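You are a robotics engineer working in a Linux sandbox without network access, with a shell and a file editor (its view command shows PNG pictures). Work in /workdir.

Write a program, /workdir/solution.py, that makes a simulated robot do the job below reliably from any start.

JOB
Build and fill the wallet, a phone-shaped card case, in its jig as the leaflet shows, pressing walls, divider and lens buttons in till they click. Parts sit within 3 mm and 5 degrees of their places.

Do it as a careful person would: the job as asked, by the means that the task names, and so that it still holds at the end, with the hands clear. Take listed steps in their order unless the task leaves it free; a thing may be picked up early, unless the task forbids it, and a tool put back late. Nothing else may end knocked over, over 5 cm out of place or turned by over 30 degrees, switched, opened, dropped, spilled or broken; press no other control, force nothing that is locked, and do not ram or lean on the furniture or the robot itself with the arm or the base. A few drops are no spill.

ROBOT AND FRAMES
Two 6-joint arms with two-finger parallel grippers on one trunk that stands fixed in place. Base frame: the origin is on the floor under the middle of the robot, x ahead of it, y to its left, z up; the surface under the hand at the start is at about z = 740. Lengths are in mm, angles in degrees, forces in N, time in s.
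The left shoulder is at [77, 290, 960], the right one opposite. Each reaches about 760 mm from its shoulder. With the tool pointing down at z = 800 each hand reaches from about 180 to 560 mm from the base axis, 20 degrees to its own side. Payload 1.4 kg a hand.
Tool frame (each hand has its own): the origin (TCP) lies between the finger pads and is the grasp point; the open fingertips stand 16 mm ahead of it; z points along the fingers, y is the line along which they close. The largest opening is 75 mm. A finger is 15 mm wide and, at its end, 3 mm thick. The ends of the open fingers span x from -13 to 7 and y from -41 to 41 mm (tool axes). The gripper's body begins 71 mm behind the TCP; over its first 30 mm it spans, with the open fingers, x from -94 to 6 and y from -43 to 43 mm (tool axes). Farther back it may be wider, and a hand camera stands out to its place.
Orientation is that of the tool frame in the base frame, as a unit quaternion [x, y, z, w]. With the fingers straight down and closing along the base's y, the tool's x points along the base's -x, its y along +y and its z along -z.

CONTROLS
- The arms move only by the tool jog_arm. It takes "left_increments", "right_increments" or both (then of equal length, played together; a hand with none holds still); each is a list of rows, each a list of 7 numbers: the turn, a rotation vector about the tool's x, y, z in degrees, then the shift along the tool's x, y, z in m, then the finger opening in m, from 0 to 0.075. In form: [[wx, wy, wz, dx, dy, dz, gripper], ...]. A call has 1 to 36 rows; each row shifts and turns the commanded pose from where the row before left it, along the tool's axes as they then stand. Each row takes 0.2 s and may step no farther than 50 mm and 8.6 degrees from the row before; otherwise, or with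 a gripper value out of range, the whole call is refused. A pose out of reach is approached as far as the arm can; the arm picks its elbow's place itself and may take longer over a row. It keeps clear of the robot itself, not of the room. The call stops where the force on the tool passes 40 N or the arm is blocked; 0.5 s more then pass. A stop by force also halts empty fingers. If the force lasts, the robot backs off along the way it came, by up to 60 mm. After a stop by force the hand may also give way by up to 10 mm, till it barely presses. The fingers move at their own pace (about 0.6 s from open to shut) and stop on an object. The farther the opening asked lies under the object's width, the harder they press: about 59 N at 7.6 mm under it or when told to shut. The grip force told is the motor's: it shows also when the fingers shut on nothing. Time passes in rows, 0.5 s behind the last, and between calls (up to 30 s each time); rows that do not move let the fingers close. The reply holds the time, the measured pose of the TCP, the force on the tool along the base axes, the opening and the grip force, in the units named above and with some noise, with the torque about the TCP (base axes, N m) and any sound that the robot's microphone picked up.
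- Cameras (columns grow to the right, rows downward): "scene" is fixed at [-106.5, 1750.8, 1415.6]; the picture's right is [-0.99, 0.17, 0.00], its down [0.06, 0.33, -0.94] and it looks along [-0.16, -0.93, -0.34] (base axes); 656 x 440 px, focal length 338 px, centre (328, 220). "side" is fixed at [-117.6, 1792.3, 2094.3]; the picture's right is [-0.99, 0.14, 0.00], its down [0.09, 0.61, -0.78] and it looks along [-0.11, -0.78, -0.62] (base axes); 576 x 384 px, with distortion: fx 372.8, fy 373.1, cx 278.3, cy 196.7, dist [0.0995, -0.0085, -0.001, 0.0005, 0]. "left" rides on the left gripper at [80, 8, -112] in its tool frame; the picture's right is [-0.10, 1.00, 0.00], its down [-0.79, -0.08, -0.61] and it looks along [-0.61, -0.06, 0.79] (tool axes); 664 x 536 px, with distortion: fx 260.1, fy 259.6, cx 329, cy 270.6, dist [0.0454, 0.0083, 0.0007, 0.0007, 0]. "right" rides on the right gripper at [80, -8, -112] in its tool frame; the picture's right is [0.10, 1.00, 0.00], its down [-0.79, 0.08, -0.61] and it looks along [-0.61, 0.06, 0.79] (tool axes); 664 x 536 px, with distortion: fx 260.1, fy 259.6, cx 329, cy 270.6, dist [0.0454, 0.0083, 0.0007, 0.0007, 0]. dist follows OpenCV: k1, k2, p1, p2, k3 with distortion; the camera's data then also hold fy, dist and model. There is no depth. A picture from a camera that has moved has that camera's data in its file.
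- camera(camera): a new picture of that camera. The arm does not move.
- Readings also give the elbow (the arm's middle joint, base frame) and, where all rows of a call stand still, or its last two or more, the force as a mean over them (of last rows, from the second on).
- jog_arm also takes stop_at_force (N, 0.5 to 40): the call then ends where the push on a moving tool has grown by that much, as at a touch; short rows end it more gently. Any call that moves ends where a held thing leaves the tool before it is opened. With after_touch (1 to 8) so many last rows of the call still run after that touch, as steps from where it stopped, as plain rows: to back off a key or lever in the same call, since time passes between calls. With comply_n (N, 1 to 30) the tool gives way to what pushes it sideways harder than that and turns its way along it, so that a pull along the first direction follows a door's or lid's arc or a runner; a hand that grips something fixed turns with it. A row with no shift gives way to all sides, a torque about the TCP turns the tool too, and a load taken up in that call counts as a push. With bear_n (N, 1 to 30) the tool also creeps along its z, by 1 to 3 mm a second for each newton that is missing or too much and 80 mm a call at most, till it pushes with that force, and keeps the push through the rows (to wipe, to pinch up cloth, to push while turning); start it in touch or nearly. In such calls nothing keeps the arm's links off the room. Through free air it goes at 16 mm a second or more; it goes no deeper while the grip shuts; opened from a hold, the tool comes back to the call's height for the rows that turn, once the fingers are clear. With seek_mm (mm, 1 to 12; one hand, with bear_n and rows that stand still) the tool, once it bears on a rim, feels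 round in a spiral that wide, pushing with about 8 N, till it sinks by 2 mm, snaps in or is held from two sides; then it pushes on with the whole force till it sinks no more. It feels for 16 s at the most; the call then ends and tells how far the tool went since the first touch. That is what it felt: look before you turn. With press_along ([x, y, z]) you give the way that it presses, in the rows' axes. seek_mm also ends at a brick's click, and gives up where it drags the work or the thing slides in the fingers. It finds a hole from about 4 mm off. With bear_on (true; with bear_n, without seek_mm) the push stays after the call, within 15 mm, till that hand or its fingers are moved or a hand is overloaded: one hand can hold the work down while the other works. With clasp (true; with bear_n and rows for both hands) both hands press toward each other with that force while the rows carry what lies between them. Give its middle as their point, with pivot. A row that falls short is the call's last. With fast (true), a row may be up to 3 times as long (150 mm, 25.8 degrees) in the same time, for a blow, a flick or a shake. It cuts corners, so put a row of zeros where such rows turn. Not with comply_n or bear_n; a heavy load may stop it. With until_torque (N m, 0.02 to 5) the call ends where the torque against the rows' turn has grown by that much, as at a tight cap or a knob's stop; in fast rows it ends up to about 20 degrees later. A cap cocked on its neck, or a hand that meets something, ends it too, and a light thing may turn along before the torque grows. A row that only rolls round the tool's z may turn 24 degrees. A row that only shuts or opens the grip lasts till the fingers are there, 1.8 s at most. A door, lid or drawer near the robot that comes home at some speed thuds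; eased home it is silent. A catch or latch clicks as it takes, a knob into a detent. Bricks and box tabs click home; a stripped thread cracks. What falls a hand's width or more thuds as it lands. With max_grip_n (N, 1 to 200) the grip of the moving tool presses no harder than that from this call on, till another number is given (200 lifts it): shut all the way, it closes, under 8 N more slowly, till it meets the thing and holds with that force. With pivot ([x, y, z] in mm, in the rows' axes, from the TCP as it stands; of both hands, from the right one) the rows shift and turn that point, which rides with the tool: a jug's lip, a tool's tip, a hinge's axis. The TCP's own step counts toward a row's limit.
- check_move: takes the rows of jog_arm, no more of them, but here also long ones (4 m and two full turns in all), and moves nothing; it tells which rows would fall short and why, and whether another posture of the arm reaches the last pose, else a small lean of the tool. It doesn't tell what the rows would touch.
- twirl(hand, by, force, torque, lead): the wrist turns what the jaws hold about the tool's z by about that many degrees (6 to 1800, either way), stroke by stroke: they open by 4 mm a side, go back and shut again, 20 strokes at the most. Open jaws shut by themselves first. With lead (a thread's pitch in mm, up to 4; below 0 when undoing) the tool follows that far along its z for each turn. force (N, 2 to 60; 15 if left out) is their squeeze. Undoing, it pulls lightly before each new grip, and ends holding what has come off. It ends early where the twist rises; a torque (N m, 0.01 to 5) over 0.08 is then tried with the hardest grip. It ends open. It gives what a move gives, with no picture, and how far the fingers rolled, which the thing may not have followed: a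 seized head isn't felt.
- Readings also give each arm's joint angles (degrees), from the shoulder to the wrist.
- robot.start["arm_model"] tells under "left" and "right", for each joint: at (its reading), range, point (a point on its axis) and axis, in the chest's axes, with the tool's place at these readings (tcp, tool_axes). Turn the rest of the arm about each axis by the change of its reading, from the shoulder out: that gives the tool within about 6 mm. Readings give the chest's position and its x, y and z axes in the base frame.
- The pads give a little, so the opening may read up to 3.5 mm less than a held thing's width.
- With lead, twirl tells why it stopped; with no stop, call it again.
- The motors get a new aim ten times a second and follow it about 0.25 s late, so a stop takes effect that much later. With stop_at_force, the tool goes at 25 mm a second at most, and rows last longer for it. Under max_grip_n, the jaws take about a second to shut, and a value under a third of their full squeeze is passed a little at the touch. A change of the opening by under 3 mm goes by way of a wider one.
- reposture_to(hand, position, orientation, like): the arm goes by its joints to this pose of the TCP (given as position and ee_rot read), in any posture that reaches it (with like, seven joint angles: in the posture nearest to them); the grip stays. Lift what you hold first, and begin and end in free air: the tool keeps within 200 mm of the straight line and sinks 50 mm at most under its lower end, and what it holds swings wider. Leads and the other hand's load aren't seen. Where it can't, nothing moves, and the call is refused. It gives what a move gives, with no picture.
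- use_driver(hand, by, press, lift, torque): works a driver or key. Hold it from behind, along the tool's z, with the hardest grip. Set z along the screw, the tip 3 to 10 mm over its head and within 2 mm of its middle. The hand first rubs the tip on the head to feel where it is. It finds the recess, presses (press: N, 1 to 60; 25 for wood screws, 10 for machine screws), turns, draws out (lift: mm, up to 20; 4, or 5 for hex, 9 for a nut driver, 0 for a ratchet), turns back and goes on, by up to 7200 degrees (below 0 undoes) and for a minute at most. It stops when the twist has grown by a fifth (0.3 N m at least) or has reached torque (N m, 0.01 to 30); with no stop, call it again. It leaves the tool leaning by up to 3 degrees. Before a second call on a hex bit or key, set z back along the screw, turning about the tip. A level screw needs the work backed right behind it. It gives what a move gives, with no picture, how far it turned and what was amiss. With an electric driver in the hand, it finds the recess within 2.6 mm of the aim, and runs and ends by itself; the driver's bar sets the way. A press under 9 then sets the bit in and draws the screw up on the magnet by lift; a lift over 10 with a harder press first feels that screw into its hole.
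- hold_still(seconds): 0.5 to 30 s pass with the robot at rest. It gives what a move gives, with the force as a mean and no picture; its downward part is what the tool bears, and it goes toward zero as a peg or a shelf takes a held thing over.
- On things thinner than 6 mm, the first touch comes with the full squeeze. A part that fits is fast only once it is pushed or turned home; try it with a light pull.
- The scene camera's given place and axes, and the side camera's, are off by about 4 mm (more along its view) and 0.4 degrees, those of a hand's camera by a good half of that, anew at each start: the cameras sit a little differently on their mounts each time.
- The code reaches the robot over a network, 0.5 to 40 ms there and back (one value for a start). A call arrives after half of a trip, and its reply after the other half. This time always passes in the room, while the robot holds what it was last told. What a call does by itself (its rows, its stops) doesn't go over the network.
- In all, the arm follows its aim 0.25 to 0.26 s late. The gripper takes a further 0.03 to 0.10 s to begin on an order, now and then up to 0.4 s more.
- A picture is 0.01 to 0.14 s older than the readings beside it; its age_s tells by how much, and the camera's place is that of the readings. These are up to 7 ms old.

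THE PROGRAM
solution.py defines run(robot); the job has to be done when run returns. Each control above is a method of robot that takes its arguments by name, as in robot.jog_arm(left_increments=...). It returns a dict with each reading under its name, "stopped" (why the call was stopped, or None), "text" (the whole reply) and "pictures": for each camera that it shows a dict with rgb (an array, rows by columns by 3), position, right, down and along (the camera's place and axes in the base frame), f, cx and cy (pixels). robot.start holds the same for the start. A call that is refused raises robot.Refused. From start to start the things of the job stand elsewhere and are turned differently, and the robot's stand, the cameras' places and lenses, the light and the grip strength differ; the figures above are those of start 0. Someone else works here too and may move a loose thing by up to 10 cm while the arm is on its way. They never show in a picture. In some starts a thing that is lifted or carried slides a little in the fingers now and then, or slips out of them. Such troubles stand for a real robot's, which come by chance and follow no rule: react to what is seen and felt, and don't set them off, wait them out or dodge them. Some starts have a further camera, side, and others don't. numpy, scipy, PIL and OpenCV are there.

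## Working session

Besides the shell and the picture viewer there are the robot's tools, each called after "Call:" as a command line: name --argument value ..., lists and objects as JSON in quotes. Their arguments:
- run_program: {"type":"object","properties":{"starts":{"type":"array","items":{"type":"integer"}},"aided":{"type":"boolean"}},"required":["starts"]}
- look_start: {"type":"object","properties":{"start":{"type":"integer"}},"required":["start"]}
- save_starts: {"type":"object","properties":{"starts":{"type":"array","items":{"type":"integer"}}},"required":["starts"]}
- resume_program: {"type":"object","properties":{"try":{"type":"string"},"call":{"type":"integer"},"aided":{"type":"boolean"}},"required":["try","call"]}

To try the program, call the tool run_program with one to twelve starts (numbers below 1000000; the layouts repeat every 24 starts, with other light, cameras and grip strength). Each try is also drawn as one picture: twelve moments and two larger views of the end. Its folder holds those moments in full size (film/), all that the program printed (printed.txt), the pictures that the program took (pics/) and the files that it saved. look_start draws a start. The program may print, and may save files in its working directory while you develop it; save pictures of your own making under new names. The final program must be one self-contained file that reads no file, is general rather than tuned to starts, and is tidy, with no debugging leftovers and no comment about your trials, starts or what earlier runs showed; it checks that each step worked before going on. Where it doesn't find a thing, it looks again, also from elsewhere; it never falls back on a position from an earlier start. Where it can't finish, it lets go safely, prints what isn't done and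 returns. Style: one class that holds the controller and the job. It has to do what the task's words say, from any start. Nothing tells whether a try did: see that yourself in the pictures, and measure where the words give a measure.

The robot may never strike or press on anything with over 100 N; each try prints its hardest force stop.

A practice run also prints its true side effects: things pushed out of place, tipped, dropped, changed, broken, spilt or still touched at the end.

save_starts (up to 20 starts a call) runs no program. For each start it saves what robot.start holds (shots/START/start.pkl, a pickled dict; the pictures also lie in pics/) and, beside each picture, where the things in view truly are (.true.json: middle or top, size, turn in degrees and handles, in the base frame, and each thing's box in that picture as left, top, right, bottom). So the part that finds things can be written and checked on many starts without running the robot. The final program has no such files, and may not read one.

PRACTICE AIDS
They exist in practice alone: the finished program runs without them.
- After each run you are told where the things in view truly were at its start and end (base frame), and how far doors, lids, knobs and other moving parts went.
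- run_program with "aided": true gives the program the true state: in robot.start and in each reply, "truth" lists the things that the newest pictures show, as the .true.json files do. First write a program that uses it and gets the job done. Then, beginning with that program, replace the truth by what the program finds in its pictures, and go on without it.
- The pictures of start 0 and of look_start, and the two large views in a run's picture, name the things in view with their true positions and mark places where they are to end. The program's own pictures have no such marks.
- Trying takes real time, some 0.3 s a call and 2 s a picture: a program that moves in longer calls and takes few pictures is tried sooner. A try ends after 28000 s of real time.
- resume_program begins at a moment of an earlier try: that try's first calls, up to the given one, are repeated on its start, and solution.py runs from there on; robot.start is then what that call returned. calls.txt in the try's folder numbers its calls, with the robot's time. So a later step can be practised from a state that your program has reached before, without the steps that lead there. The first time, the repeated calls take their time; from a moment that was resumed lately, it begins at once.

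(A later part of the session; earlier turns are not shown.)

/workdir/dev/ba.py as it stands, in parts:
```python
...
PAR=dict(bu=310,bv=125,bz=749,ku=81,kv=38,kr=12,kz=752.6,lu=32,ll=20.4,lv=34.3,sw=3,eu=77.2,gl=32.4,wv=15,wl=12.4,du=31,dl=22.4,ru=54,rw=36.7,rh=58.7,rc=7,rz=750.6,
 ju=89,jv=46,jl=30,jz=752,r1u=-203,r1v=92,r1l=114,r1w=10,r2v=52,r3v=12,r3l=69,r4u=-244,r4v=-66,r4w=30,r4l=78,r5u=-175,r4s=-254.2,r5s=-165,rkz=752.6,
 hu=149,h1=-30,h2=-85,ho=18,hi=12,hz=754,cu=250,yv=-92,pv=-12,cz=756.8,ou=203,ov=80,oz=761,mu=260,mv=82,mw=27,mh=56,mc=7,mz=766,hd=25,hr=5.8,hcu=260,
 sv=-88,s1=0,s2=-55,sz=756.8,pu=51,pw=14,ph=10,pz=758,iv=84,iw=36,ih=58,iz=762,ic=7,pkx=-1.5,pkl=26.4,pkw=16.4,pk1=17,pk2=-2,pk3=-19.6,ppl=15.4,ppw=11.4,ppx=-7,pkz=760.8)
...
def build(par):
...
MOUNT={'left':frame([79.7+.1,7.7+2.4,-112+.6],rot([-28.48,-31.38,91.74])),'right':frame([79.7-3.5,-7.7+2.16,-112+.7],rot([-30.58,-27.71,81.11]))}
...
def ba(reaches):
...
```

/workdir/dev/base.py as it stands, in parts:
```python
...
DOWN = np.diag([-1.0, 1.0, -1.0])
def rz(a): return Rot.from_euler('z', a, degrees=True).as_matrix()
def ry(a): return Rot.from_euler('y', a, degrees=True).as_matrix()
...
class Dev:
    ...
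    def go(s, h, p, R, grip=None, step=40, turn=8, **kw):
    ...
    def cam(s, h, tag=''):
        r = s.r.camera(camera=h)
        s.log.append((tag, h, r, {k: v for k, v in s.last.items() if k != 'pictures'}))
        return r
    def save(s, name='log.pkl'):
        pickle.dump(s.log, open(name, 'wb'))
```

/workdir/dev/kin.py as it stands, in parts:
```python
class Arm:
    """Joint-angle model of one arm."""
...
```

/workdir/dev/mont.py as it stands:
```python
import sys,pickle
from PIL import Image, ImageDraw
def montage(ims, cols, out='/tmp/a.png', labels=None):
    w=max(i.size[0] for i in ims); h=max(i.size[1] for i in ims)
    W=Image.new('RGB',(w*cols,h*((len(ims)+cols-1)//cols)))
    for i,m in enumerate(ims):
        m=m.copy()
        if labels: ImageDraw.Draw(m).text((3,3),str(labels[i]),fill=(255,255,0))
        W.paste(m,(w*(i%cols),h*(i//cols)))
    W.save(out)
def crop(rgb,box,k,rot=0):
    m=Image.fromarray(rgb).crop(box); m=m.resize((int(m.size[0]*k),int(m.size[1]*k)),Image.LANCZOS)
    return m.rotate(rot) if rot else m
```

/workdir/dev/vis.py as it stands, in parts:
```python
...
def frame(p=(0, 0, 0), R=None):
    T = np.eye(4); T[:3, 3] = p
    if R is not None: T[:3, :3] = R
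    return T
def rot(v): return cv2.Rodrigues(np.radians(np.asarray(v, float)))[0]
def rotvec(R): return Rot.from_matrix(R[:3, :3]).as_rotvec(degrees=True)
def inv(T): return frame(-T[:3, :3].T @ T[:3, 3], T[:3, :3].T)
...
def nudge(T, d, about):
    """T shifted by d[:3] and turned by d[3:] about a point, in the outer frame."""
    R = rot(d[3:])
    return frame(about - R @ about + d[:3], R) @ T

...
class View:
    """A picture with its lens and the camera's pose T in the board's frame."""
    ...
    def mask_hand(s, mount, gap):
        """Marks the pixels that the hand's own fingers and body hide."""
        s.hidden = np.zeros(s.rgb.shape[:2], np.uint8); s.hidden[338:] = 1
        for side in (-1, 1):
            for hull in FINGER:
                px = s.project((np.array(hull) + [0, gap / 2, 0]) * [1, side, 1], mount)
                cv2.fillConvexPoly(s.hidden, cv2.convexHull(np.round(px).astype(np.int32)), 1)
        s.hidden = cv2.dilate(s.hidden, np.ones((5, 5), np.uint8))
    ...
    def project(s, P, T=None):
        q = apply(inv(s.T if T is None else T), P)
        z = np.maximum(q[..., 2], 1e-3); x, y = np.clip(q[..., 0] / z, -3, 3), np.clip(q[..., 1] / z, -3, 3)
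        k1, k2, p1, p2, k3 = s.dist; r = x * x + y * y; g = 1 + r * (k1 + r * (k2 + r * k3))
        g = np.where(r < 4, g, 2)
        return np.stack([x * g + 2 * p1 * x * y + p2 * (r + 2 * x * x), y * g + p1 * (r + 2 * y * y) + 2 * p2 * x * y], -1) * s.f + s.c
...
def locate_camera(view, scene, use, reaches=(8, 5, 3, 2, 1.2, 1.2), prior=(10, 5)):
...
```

```bash
cd /workdir; cat > /tmp/t.py <<'EOF'
exec(open('dev/ba.py').read().split("V=[];names")[0]); exec(open('dev/kin.py').read())
d=pickle.load(open('shots/3/start.pkl','rb')); A=Arm(d['arm_model']['right'],np.array([0,0,960.]))
S=pickle.load(open('runs/006_start3/steps.pkl','rb')); L=pickle.load(open('runs/006_start3/log.pkl','rb'))
scene=build(PAR); NOM=frame([79.7,-7.7,-112],rot([-30.58,-27.71,81.11])); vis={}; C=None
for tag,h,r,last in L:
    v=View(r['pictures'][h]); v.T=inv(B)@v.read; v.mask_hand(MOUNT[h],0)
    if C is None: v.T=nudge(v.T,np.array([0,4,1,-.3,-.8,0]),v.T[:3,3]); locate_camera(v,scene,range(9))
    else: v.T=C@v.read
    locate_camera(v,scene,range(9),(3,2,1.5,1.2,1.2))
    if C is None: C=v.T@inv(v.read)
    W=inv(C)@v.T@inv(NOM); W0=v.read@inv(NOM)
    vis[tag[1]]=np.r_[(W@[0,0,16,1]-W0@[0,0,16,1])[:3],rotvec(W@inv(W0))]
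q0=S[0][0]
for i,(q,r) in enumerate(S):
    m=np.array(r['right_joint angles'])[[0,1,3,4,5,6]]
    print('%5.2f'%(q-q0)[0],(m-q),np.array(r['right_force']),vis.get(i,''))
EOF
python3 /tmp/t.py
```

```text
 0.00 [ 0.07 -0.42 -0.49  0.11 -0.   -0.12] [0.4 0.1 0.3] [-0. -0. -0.  0.  0. -0.]
 0.25 [-0.18 -0.67 -0.14 -0.16 -0.28 -0.2 ] [-0.3 -0.9  1.3] 
 0.50 [-0.23 -0.62  0.11 -0.24 -0.25 -0.47] [-1.7 -1.1  0.4] [ 0.61 -0.23 -0.01  0.09 -0.05 -0.09]
 0.75 [-0.28 -0.37  0.06  0.09 -0.43 -0.45] [-5.1 -3.1  0.5] 
 1.00 [-0.23 -0.52  0.21  0.01 -0.5  -0.32] [-2.8 -2.6  0.9] [ 1.08  0.01  0.16  0.12 -0.12 -0.06]
 1.25 [-0.28 -0.57  0.26 -0.26 -0.58 -0.7 ] [-0.9 -0.4 -0.3] 
 1.50 [-0.33 -0.72  0.51 -0.34 -0.75 -0.47] [-2.3 -0.8  0.3] [ 1.1   0.04  0.01  0.13 -0.16 -0.08]
 1.25 [-0.18 -0.47  0.26  0.14 -0.38 -0.1 ] [-2.1 -1.3 -0.7] 
 1.00 [ 0.07 -0.22  0.01  0.41 -0.    0.28] [-2.6 -1.  -0.8] [ 0.63  0.35 -0.01  0.04 -0.14 -0.02]
 0.75 [ 0.12  0.03 -0.24  0.49  0.17  0.15] [-0.8  0.5 -1.2] 
 0.50 [ 0.17  0.28 -0.39  0.26  0.15  0.43] [ 2.   1.8 -0.3] [-0.62  1.42 -0.55 -0.11 -0.09  0.14]
 0.25 [ 0.42  0.53 -0.54  0.44  0.52  0.4 ] [ 1.6  1.3 -0.2] 
 0.00 [ 0.27  0.68 -0.09  0.11  0.6   0.58] [ 1.5  1.4 -0.3] [-0.41  1.35 -0.56 -0.1  -0.06  0.15]
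-0.25 [ 0.22  0.83 -0.04 -0.01  0.37  0.35] [-0.9  0.3 -0.3] 
-0.50 [ 0.07  0.98 -0.19  0.06  0.05  0.33] [ 4.2  2.7 -1.2] [-1.4   1.43 -1.   -0.19  0.05  0.21]
-0.75 [ 0.32  1.03 -0.34  0.34  0.42  0.4 ] [ 1.1  1.4 -0.2] 
-1.00 [ 0.27  0.78 -0.19  0.01  0.5   0.18] [ 2.1  1.1 -0.8] [-1.02  1.18 -0.73 -0.13  0.05  0.17]
-1.25 [ 0.22  0.93 -0.24  0.39  0.57  0.45] [ 0.6  1.3 -1.6] 
-1.50 [ 0.17  0.78 -0.19  0.06  0.35  0.33] [ 2.8  2.7 -0.6] [-0.93  1.26 -0.77 -0.21  0.01  0.24]
-1.25 [ 0.12  0.53  0.06 -0.21 -0.03  0.05] [ 4.1  2.6 -1.2] 
-1.00 [-0.13  0.28  0.41 -0.29 -0.4  -0.32] [ 1.  -0.1 -0.6] [-0.4   0.3  -0.54 -0.02  0.05  0.01]
-0.75 [-0.18  0.13  0.36 -0.06 -0.28 -0.1 ] [ 0.1 -0.7 -0.1] 
-0.50 [-0.13 -0.12  0.31 -0.04 -0.25 -0.37] [-2.5 -2.3 -0.2] [ 0.52  0.02 -0.27  0.09 -0.03 -0.07]
-0.25 [-0.18 -0.37  0.36 -0.11 -0.33 -0.35] [ 0.7 -0.2 -1.1] 
 0.00 [-0.23 -0.52  0.41  0.11 -0.4  -0.12] [-1.3 -0.9 -0.4] [ 0.68 -0.35 -0.14  0.07 -0.02 -0.12]
 0.25 [-0.38 -0.77  0.66 -0.26 -0.78 -0.5 ] [-2.  -1.9  0.2] 
 0.50 [-0.23 -0.72  0.51 -0.04 -0.45 -0.07] [-1.7 -0.5 -0.6] [ 0.57  0.14 -0.15  0.08 -0.07 -0.04]
 0.75 [-0.28 -0.77  0.56 -0.11 -0.43 -0.35] [-2.6 -0.7  0.7] 
 1.00 [-0.33 -0.72  0.51 -0.19 -0.6  -0.72] [-1.  -0.5 -0.2] [ 1.05  0.01 -0.19  0.1  -0.12 -0.09]
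 1.25 [-0.38 -0.77  0.66 -0.26 -0.68 -0.5 ] [-1.2 -1.8 -0.4] 
 1.50 [-0.23 -0.72  0.61 -0.24 -0.45 -0.27] [-3.8 -3.3 -0.9] [ 1.36 -0.08  0.02  0.15 -0.21 -0.  ]
-1.50 [0.17 0.78 0.01 0.06 0.35 0.13] [ 5.2  3.2 -1.3] [-0.97  0.98 -0.78 -0.15  0.1   0.11]
 0.00 [-0.33 -0.72  1.01 -0.39 -0.3  -0.62] [ 1.2 -0.7 -1.7] [ 0.44 -0.39 -0.52  0.04  0.01 -0.09]
 1.50 [-0.13 -0.92  0.51 -0.24 -0.25 -0.47] [ 0.8 -0.9  0.7] [ 0.66  0.2  -0.23  0.14 -0.07  0.02]
 0.00 [ 0.17  0.38  0.61 -0.29  0.4   0.28] [-1.3 -0.6 -0.7] [-0.49  1.81 -0.37 -0.07 -0.15  0.21]
-1.00 [ 0.07  0.88 -0.19  0.11  0.2   0.38] [ 3.5  2.1 -0.3] [-0.84  1.12 -0.73 -0.12  0.04  0.13]
 1.00 [-0.33 -0.92  0.91 -0.39 -0.2  -0.12] [-2.8 -1.6  0. ] [ 0.92  0.17 -0.32  0.11 -0.15 -0.06]
-1.00 [ 0.27  0.68  0.21 -0.29  0.4   0.48] [ 3.4  2.3 -1. ] [-1.02  1.18 -0.7  -0.13  0.04  0.14]
 1.00 [-0.23 -0.92  0.91 -0.59 -0.3  -0.22] [-2.1 -2.2  1.1] [ 0.84 -0.38  0.09  0.1  -0.06 -0.03]
 1.00 [-0.23 -0.92  0.91 -0.49 -0.4  -0.12] [-1.3 -1.2  0.6] 
 1.00 [-0.23 -0.92  0.91 -0.49 -0.4  -0.12] [-1.4 -2.3  1.2] 
 1.00 [-0.23 -0.92  0.81 -0.49 -0.3  -0.12] [-2.6 -1.8  0.4] 
```

```bash
cd /workdir
cat > dev/e5.py <<'EOF'
def run(robot):
    d = Dev(robot)
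    seen = {}
    for t in robot.start['truth']: seen[t['name'], tuple(t['centre'])] = t
    d.go('left', [250, 330, 1000], DOWN, grip=0); d.go('right', [250, -330, 1000], DOWN, grip=0)
    for t in seen.values():
        if (t['tilt'] > 50 and t['centre'][0] < 560) or 'grey' in t['name'] or ('lens' in t['name'] and t['centre'][0] < 450):
            c = np.array(t['centre']); h = 'left' if c[1] > 0 else 'right'; sg = 1 if h == 'left' else -1
            print(t)
            d.go(h, [380, sg * 200, 900], DOWN)
            for pitch, yaw, off in ((0, 0, 5), (25, 0, 65), (20, 50, 55), (20, -50, 55)):
                R = rz(yaw) @ ry(-pitch) @ DOWN
                p = c - rz(yaw) @ [off, 0, 0] - R @ [80, 0, -112]; p[2] = 797
                if d.go(h, p, R): d.cam(h, t)
            d.go(h, [380, sg * 200, 900], DOWN); d.go(h, [250, sg * 330, 1000], DOWN)
    d.save()
EOF
cat dev/base.py dev/kin.py dev/e5.py > solution.py
```

```text
(no output)
```

Call:
run_program --starts '[11,12,23]' --aided true

```text
start 11: the program ran to its end; ended at 29 s after 22 calls; force stops 0; side effects: none; picture: runs/007_start11/film.png
truly, at the start (base frame, mm): sim pocket insert middle [559.0, 55.0, 759.0], turned 0.0 degrees; red sim card middle [387.0, 110.0, 756.0], turned -90.0 degrees; green sim card middle [387.0, 55.0, 756.0], turned -90.0 degrees; orange eject pin middle [387.0, -3.0, 757.0], turned -90.0 degrees; yellow travel card middle [383.0, -195.0, 756.0], turned -90.0 degrees; purple travel card middle [463.0, -195.0, 756.0], turned -90.0 degrees; blue wallet cover middle [555.0, -148.0, 761.0], turned -90.0 degrees; long wall strip middle [580.0, 299.0, 751.0], turned 98.0 degrees; long wall strip middle [422.0, -37.0, 751.0], turned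 92.0 degrees; white end wall middle [342.0, 356.0, 748.0], turned -146.0 degrees; grey end wall middle [447.0, 377.0, 750.0], turned -154.0 degrees; divider strip middle [298.0, 145.0, 744.0], turned -140.0 degrees; black lens button middle [560.0, 136.0, 754.0], turned -169.0 degrees; black lens button middle [607.0, 2.0, 748.0], turned -162.0 degrees; slotted wallet back middle [475.0, 55.0, 751.0], turned -90.0 degrees; wallet parts board middle [475.0, 55.0, 748.0], turned -90.0 degrees
truly, at the end (base frame, mm): sim pocket insert middle [559.0, 55.0, 759.0], turned 0.0 degrees; red sim card middle [387.0, 110.0, 756.0], turned -90.0 degrees; green sim card middle [387.0, 55.0, 756.0], turned -90.0 degrees; orange eject pin middle [387.0, -3.0, 757.0], turned -90.0 degrees; yellow travel card middle [383.0, -195.0, 756.0], turned -90.0 degrees; purple travel card middle [463.0, -195.0, 756.0], turned -90.0 degrees; blue wallet cover middle [555.0, -148.0, 761.0], turned -90.0 degrees; long wall strip middle [580.0, 299.0, 751.0], turned 98.0 degrees; long wall strip middle [422.0, -37.0, 751.0], turned 92.0 degrees; white end wall middle [342.0, 356.0, 748.0], turned -146.0 degrees; grey end wall middle [447.0, 377.0, 750.0], turned -154.0 degrees; divider strip middle [298.0, 145.0, 744.0], turned -140.0 degrees; black lens button middle [560.0, 136.0, 754.0], turned -169.0 degrees; black lens button middle [607.0, 2.0, 748.0], turned -162.0 degrees; slotted wallet back middle [475.0, 55.0, 751.0], turned -90.0 degrees; wallet parts board middle [475.0, 55.0, 748.0], turned -90.0 degrees
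left go [ 250.  330. 1000.] err [4.2 1.3 0.5] [-0.1 -0.1  0.2] F [2.9, -0.1, 1.1] gap 0.0 None t 1.4
right go [ 250. -330. 1000.] err [ 2.4 -2.   1. ] [-0.1 -0.3  0.2] F [2.6, -0.7, 1.6] gap 0.0 None t 2.5
{'name': 'long wall strip', 'centre': [422.0, -37.0, 751.0], 'size': [109.0, 4.0, 10.0], 'yaw': 92.0, 'tilt': 90, 'foot_top_z': [749.0, 753.0]}
right go [ 380. -200.  900.] err [ 0.2 -1.3  2.4] [ 0.3 -0.2  0.2] F [-3.6, -0.9, 0.5] gap 0.0 None t 4.2
UNREACHABLE right [497. -37. 797.]
right go [476.8 -37.  797. ] err [-1.1 -3.3  1.6] [0.1 0.3 0.2] F [-4.2, -2.6, 0.6] gap 0.0 None t 5.9
right go [459.6   7.8 797. ] err [ 3.  -1.   3.7] [ 0.3 -0.9 -0.9] F [-4.0, -4.1, 0.6] gap 0.0 None t 7.9
right go [459.6 -81.8 797. ] err [-1.7  1.5 -1.9] [0.1 0.3 0.5] F [-3.7, -2.5, 0.3] gap 0.0 None t 11.0
right go [ 380. -200.  900.] err [-0.6 -0.6 -6.7] [-0.5  0.7 -0.1] F [3.1, 1.7, -1.0] gap 0.0 None t 13.0
right go [ 250. -330. 1000.] err [ 1.  -2.  -2.5] [-0.5 -0.1 -0.1] F [1.9, 1.7, 0.3] gap 0.0 None t 14.7
{'name': 'grey end wall', 'centre': [447.0, 377.0, 750.0], 'size': [24.0, 73.0, 10.0], 'yaw': -154.0, 'tilt': 11, 'foot_top_z': [737.0, 762.0]}
left go [380. 200. 900.] err [-3.8  1.3 -0.2] [-0.3  0.1  0. ] F [-4.8, 2.1, 0.4] gap 0.0 None t 16.4
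left go [522. 377. 797.] err [ 2.8 -0.7  6.5] [ 0.2 -0.5  0.2] F [-7.8, -1.6, 0.0] gap 0.0 None t 18.3
left go [501.8 377.  797. ] err [-0.6 -1.1 -4.4] [ 0.2  0.7 -0.1] F [5.4, 1.1, -0.9] gap 0.0 None t 19.8
left go [484.6 421.8 797. ] err [ 1.6 -2.6  2.1] [-0.2 -0.7 -0.7] F [-4.2, -1.3, 0.5] gap 0.0 None t 21.7
left go [484.6 332.2 797. ] err [-0.1  2.6  1.9] [ 0.1 -0.4  0.8] F [-3.0, -0.9, -0.2] gap 0.0 None t 24.8
left go [380. 200. 900.] err [-2.  -1.  -5.4] [ 0.   0.9 -0.1] F [-1.8, 1.7, 0.2] gap 0.0 None t 26.8
left go [ 250.  330. 1000.] err [ 1.1 -0.2 -0.3] [ 0.1 -0.3  0. ] F [1.9, -0.8, 0.2] gap 0.0 None t 28.5

start 12: the program ran to its end; ended at 43 s after 33 calls; force stops 0; side effects: none; picture: runs/007_start12/film.png
truly, at the start (base frame, mm): sim pocket insert middle [559.0, 5.0, 759.0], turned 0.0 degrees; red sim card middle [387.0, 60.0, 756.0], turned -90.0 degrees; green sim card middle [387.0, 5.0, 756.0], turned -90.0 degrees; orange eject pin middle [387.0, -53.0, 757.0], turned -90.0 degrees; yellow travel card middle [383.0, -245.0, 756.0], turned -90.0 degrees; purple travel card middle [463.0, -245.0, 756.0], turned -90.0 degrees; blue wallet cover middle [555.0, -198.0, 761.0], turned -90.0 degrees; long wall strip middle [543.0, 301.0, 753.0], turned -95.0 degrees; long wall strip middle [471.0, 311.0, 752.0], turned 90.0 degrees; white end wall middle [290.0, 195.0, 744.0], turned -33.0 degrees; grey end wall middle [530.0, 94.0, 755.0], turned 126.0 degrees; divider strip middle [372.0, 154.0, 751.0], turned 110.0 degrees; black lens button middle [314.0, -12.0, 745.0], turned -149.0 degrees; black lens button middle [466.0, -61.0, 756.0], turned -42.0 degrees; slotted wallet back middle [475.0, 5.0, 751.0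], turned -90.0 degrees; wallet parts board middle [475.0, 5.0, 748.0], turned -90.0 degrees
truly, at the end (base frame, mm): sim pocket insert middle [559.0, 5.0, 759.0], turned 0.0 degrees; red sim card middle [387.0, 60.0, 756.0], turned -90.0 degrees; green sim card middle [387.0, 5.0, 756.0], turned -90.0 degrees; orange eject pin middle [387.0, -53.0, 757.0], turned -90.0 degrees; yellow travel card middle [383.0, -245.0, 756.0], turned -90.0 degrees; purple travel card middle [463.0, -245.0, 756.0], turned -90.0 degrees; blue wallet cover middle [555.0, -198.0, 761.0], turned -90.0 degrees; long wall strip middle [543.0, 301.0, 753.0], turned -95.0 degrees; long wall strip middle [471.0, 311.0, 752.0], turned 90.0 degrees; white end wall middle [290.0, 195.0, 744.0], turned -33.0 degrees; grey end wall middle [530.0, 94.0, 755.0], turned 126.0 degrees; divider strip middle [372.0, 154.0, 751.0], turned 110.0 degrees; black lens button middle [314.0, -12.0, 745.0], turned -149.0 degrees; black lens button middle [466.0, -61.0, 756.0], turned -42.0 degrees
55.0], 'size': [24.0, 73.0, 10.0], 'yaw': 126.0, 'tilt': 4, 'foot_top_z': [747.0, 762.0]}
left go [380. 200. 900.] err [-4.   3.   3.3] [-0.1  0.2 -0.2] F [-4.4, 1.5, -0.5] gap 0.0 None t 5.2
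UNREACHABLE left [605.  94. 797.]
left go [584.8  94.  797. ] err [-0.7  2.5  5.1] [-0.1  0.2  0.1] F [2.1, 1.0, 0.1] gap 0.0 None t 7.1
left go [567.6 138.8 797. ] err [ 0.9 -2.4  3.9] [-0.4 -0.4 -0.4] F [-6.9, 2.6, -0.7] gap 0.0 None t 9.1
left go [567.6  49.2 797. ] err [-1.4  5.6 -5.4] [0.8 0.7 0.6] F [3.7, -2.0, -1.1] gap 0.0 None t 12.2
left go [380. 200. 900.] err [-0.8 -3.1 -3.1] [-0.1  0.7 -0.7] F [0.5, -0.2, 0.2] gap 0.0 None t 14.2
left go [ 250.  330. 1000.] err [ 2.  -1.6 -1.7] [ 0.  -0.2  0.1] F [2.3, -0.4, 0.6] gap 0.0 None t 15.9
{'name': 'divider strip', 'centre': [372.0, 154.0, 751.0], 'size': [4.0, 63.0, 8.0], 'yaw': 110.0, 'tilt': 90, 'foot_top_z': [749.0, 753.0]}
left go [380. 200. 900.] err [-3.4  1.4  0.7] [-0.1  0.2 -0.1] F [-3.5, 0.7, -0.9] gap 0.0 None t 17.6
left go [447. 154. 797.] err [-2.   2.4  3.2] [-0.2  0.1 -0.1] F [-5.0, 2.4, 0.1] gap 0.0 None t 18.9
left go [426.8 154.  797. ] err [ 0.5  1.9 -3.5] [0.2 0.6 0.2] F [3.0, -1.3, -1.6] gap 0.0 None t 20.3
left go [409.6 198.8 797. ] err [-1.3 -0.6 -0.8] [-0.1 -0.1 -0.7] F [-1.6, 0.3, -0.5] gap 0.0 None t 22.2
left go [409.6 109.2 797. ] err [1.2 2.2 1.8] [-0.  -0.4  0.7] F [-3.1, 2.3, 1.0] gap 0.0 None t 25.4
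left go [380. 200. 900.] err [-1.7 -1.  -4.7] [-0.1  0.6 -0.7] F [-0.2, 0.0, -1.3] gap 0.0 None t 27.3
left go [ 250.  330. 1000.] err [ 3.4 -1.5 -1.1] [ 0.  -0.1  0. ] F [1.5, -1.0, -0.2] gap 0.0 None t 29.1
{'name': 'black lens button', 'centre': [314.0, -12.0, 745.0], 'size': [17.0, 17.0, 11.0], 'yaw': -149.0, 'tilt': 0, 'foot_top_z': [740.0, 751.0]}
right go [ 380. -200.  900.] err [-1.6 -2.7  2. ] [ 0.2 -0.1  0. ] F [-4.1, -1.2, 0.1] gap 0.0 None t 30.8
right go [389. -12. 797.] err [-2.   0.1  2.4] [ 0.5 -0.3  0.1] F [-3.8, -4.5, 0.7] gap 0.0 None t 32.5
right go [368.8 -12.  797. ] err [-1.5 -2.4 -4.5] [-0.9  1.   0.2] F [0.8, 1.0, -0.3] gap 0.0 None t 33.9
right go [351.6  32.8 797. ] err [ 2.6 -0.9  2. ] [ 0.1 -0.4 -0.7] F [0.9, 0.0, 1.5] gap 0.0 None t 35.8
right go [351.6 -56.8 797. ] err [-2.7 -0.5 -4.6] [-0.3  0.8  0.5] F [-0.6, -1.7, -0.2] gap 0.0 None t 39.0
right go [ 380. -200.  900.] err [-0.3  0.8 -0.3] [-0.1 -0.7  0.1] F [-2.4, -0.1, -0.5] gap 0.0 None t 40.9
right go [ 250. -330. 1000.] err [ 2.8 -1.1 -0.6] [-0.5 -0.2  0.1] F [2.7, 0.8, 1.3] gap 0.0 None t 42.6

start 23: the program ran to its end; ended at 44 s after 35 calls; force stops 0; side effects: none; picture: runs/007_start23/film.png
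truly, at the start (base frame, mm): sim pocket insert middle [459.0, 55.0, 759.0], turned 0.0 degrees; red sim card middle [287.0, 110.0, 756.0], turned -90.0 degrees; green sim card middle [287.0, 55.0, 756.0], turned -90.0 degrees; orange eject pin middle [287.0, -3.0, 757.0], turned -90.0 degrees; yellow travel card middle [283.0, -195.0, 756.0], turned -90.0 degrees; purple travel card middle [363.0, -195.0, 756.0], turned -90.0 degrees; blue wallet cover middle [455.0, -148.0, 761.0], turned -90.0 degrees; long wall strip middle [403.0, 119.0, 757.0], turned 21.0 degrees; long wall strip middle [454.0, 308.0, 757.0], turned 143.0 degrees; white end wall middle [193.0, 50.0, 744.0], turned -32.0 degrees; grey end wall middle [354.0, 348.0, 755.0], turned -38.0 degrees; divider strip middle [526.0, 162.0, 744.0], turned 177.0 degrees; black lens button middle [233.0, -56.0, 748.0], turned 74.0 degrees; black lens button middle [297.0, 158.0, 754.0], turned -170.0 degrees; slotted wallet back middle [375.0, 55.0, 751.0], turned -90.0 degrees; wallet parts board middle [375.0, 55.0, 748.0], turned -90.0 degrees
truly, at the end (base frame, mm): sim pocket insert middle [459.0, 55.0, 759.0], turned 0.0 degrees; red sim card middle [287.0, 110.0, 756.0], turned -90.0 degrees; green sim card middle [287.0, 55.0, 756.0], turned -90.0 degrees; orange eject pin middle [287.0, -3.0, 757.0], turned -90.0 degrees; yellow travel card middle [283.0, -195.0, 756.0], turned -90.0 degrees; purple travel card middle [363.0, -195.0, 756.0], turned -90.0 degrees; blue wallet cover middle [455.0, -148.0, 761.0], turned -90.0 degrees; long wall strip middle [403.0, 119.0, 757.0], turned 21.0 degrees; long wall strip middle [454.0, 308.0, 757.0], turned 143.0 degrees; white end wall middle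 [193.0, 50.0, 744.0], turned -32.0 degrees; grey end wall middle [354.0, 348.0, 755.0], turned -38.0 degrees; divider strip middle [526.0, 162.0, 744.0], turned 177.0 degrees; black lens button middle [233.0, -56.0, 748.0], turned 74.0 degrees; black lens button middle [297.0, 158.0, 754.0], turned -170.0 degrees; slotted wallet back middle [375.0, 55.0, 751.0], turned -90.0 degrees; wallet parts board middle [375.0, 55.0, 748.0], turned -90.0 degrees
_z': [748.0, 762.0]}
left go [380. 200. 900.] err [-3.3  1.3  0.5] [-0.1  0.1  0. ] F [-3.4, 1.6, 0.2] gap 0.0 None t 5.1
left go [429. 348. 797.] err [-1.8 -0.9 -0.3] [0.1 0.1 0.2] F [-2.6, -0.5, 0.9] gap 0.0 None t 6.6
left go [408.8 348.  797. ] err [-0.6 -0.5 -3.4] [0.4 0.8 0.3] F [2.9, 1.2, -1.2] gap 0.0 None t 8.0
left go [391.6 392.8 797. ] err [ 0.1 -2.3  0.7] [-0.2 -0.2 -0.7] F [-4.0, -1.8, 0.1] gap 0.0 None t 10.0
left go [391.6 303.2 797. ] err [-0.5  2.3  1.5] [ 0.3 -0.3  0.5] F [-4.0, -0.6, 0.3] gap 0.0 None t 13.2
left go [380. 200. 900.] err [0.6 0.3 1.3] [-0.3 -0.3  0.1] F [-2.7, 1.6, -0.5] gap 0.0 None t 15.2
left go [ 250.  330. 1000.] err [ 2.8 -0.8 -0.7] [ 0.  -0.5  0.2] F [2.3, -0.4, 0.3] gap 0.0 None t 16.9
{'name': 'black lens button', 'centre': [233.0, -56.0, 748.0], 'size': [17.0, 17.0, 11.0], 'yaw': 74.0, 'tilt': 92, 'foot_top_z': [738.0, 758.0]}
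right go [ 380. -200.  900.] err [-2.5 -0.9  2.7] [ 0.5 -0.2 -0.1] F [-2.9, -1.1, -0.3] gap 0.0 None t 18.7
right go [308. -56. 797.] err [1.2 0.2 4.2] [ 1.  -0.2 -0.1] F [-2.2, -1.4, 2.0] gap 0.0 None t 20.4
right go [287.8 -56.  797. ] err [ 0.4 -1.7 -3.6] [-0.3  2.4  0.2] F [1.8, -1.2, -1.1] gap 0.0 None t 21.9
right go [270.6 -11.2 797. ] err [ 3.4 -1.4  1.3] [ 0.4  1.2 -0.6] F [-2.0, -2.2, 0.4] gap 0.0 None t 23.9
right go [ 270.6 -100.8  797. ] err [-1.  -0.2 -2.3] [-0.4  2.1  0.6] F [-1.6, 0.3, -0.7] gap 0.0 None t 27.1
right go [ 380. -200.  900.] err [3.3 0.5 0.1] [-0.3  1.1  0. ] F [-4.2, 0.1, -0.2] gap 0.0 None t 29.1
right go [ 250. -330. 1000.] err [ 8.4  1.4 -1.5] [-0.2  1.6 -0.1] F [2.2, 0.4, 1.1] gap 0.0 None t 30.9
{'name': 'black lens button', 'centre': [297.0, 158.0, 754.0], 'size': [17.0, 17.0, 11.0], 'yaw': -170.0, 'tilt': 0, 'foot_top_z': [749.0, 760.0]}
left go [380. 200. 900.] err [-4.5  0.5  0.3] [-0.3 -0.1  0.1] F [-1.9, 0.1, -1.0] gap 0.0 None t 32.6
left go [372. 158. 797.] err [ 2.2 -1.9  5.7] [-0.6 -0.8  0. ] F [-0.9, 0.3, 1.4] gap 0.0 None t 33.7
left go [351.8 158.  797. ] err [-0.5  0.6 -2. ] [0.1 0.8 0. ] F [2.8, -1.1, -1.4] gap 0.0 None t 35.2
left go [334.6 202.8 797. ] err [-1.4 -0.7 -1.5] [-0.4  0.2 -0.5] F [-1.1, -0.1, -1.0] gap 0.0 None t 37.2
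left go [334.6 113.2 797. ] err [0.4 2.5 0.1] [ 0.  -0.6  0.8] F [-1.8, 2.5, -0.1] gap 0.0 None t 40.4
left go [380. 200. 900.] err [-1.3 -1.8 -0.1] [-0.1 -0.5 -0.5] F [0.4, -0.4, -1.0] gap 0.0 None t 42.4
left go [ 250.  330. 1000.] err [ 3.  -1.3  0.7] [ 0.2 -0.2  0.1] F [1.4, 0.1, -0.2] gap 0.0 None t 44.2
```

```bash
cd /workdir; cat > /tmp/t.py <<'EOF'
exec(open('dev/vis.py').read()); exec(open('dev/mont.py').read())
ims=[];lab=[]
for s in (11,12,23):
    for i,(t,h,r,last) in enumerate(pickle.load(open(f'runs/007_start{s}/log.pkl','rb'))):
        v=View(r['pictures'][h]); c=v.project(np.array(t['centre'],float)); w=55 if 'lens' in t['name'] else 130
        g=np.clip((v.rgb/255.)**.6*255,0,255).astype(np.uint8)
        ims.append(crop(g,(int(c[0]-w),int(c[1]-w*.8),int(c[0]+w),int(c[1]+w*.8)),165/w)); lab.append(f'{s} {i}')
montage(ims,6,labels=lab)
EOF
python3 /tmp/t.py
```

```text
(no output)
```

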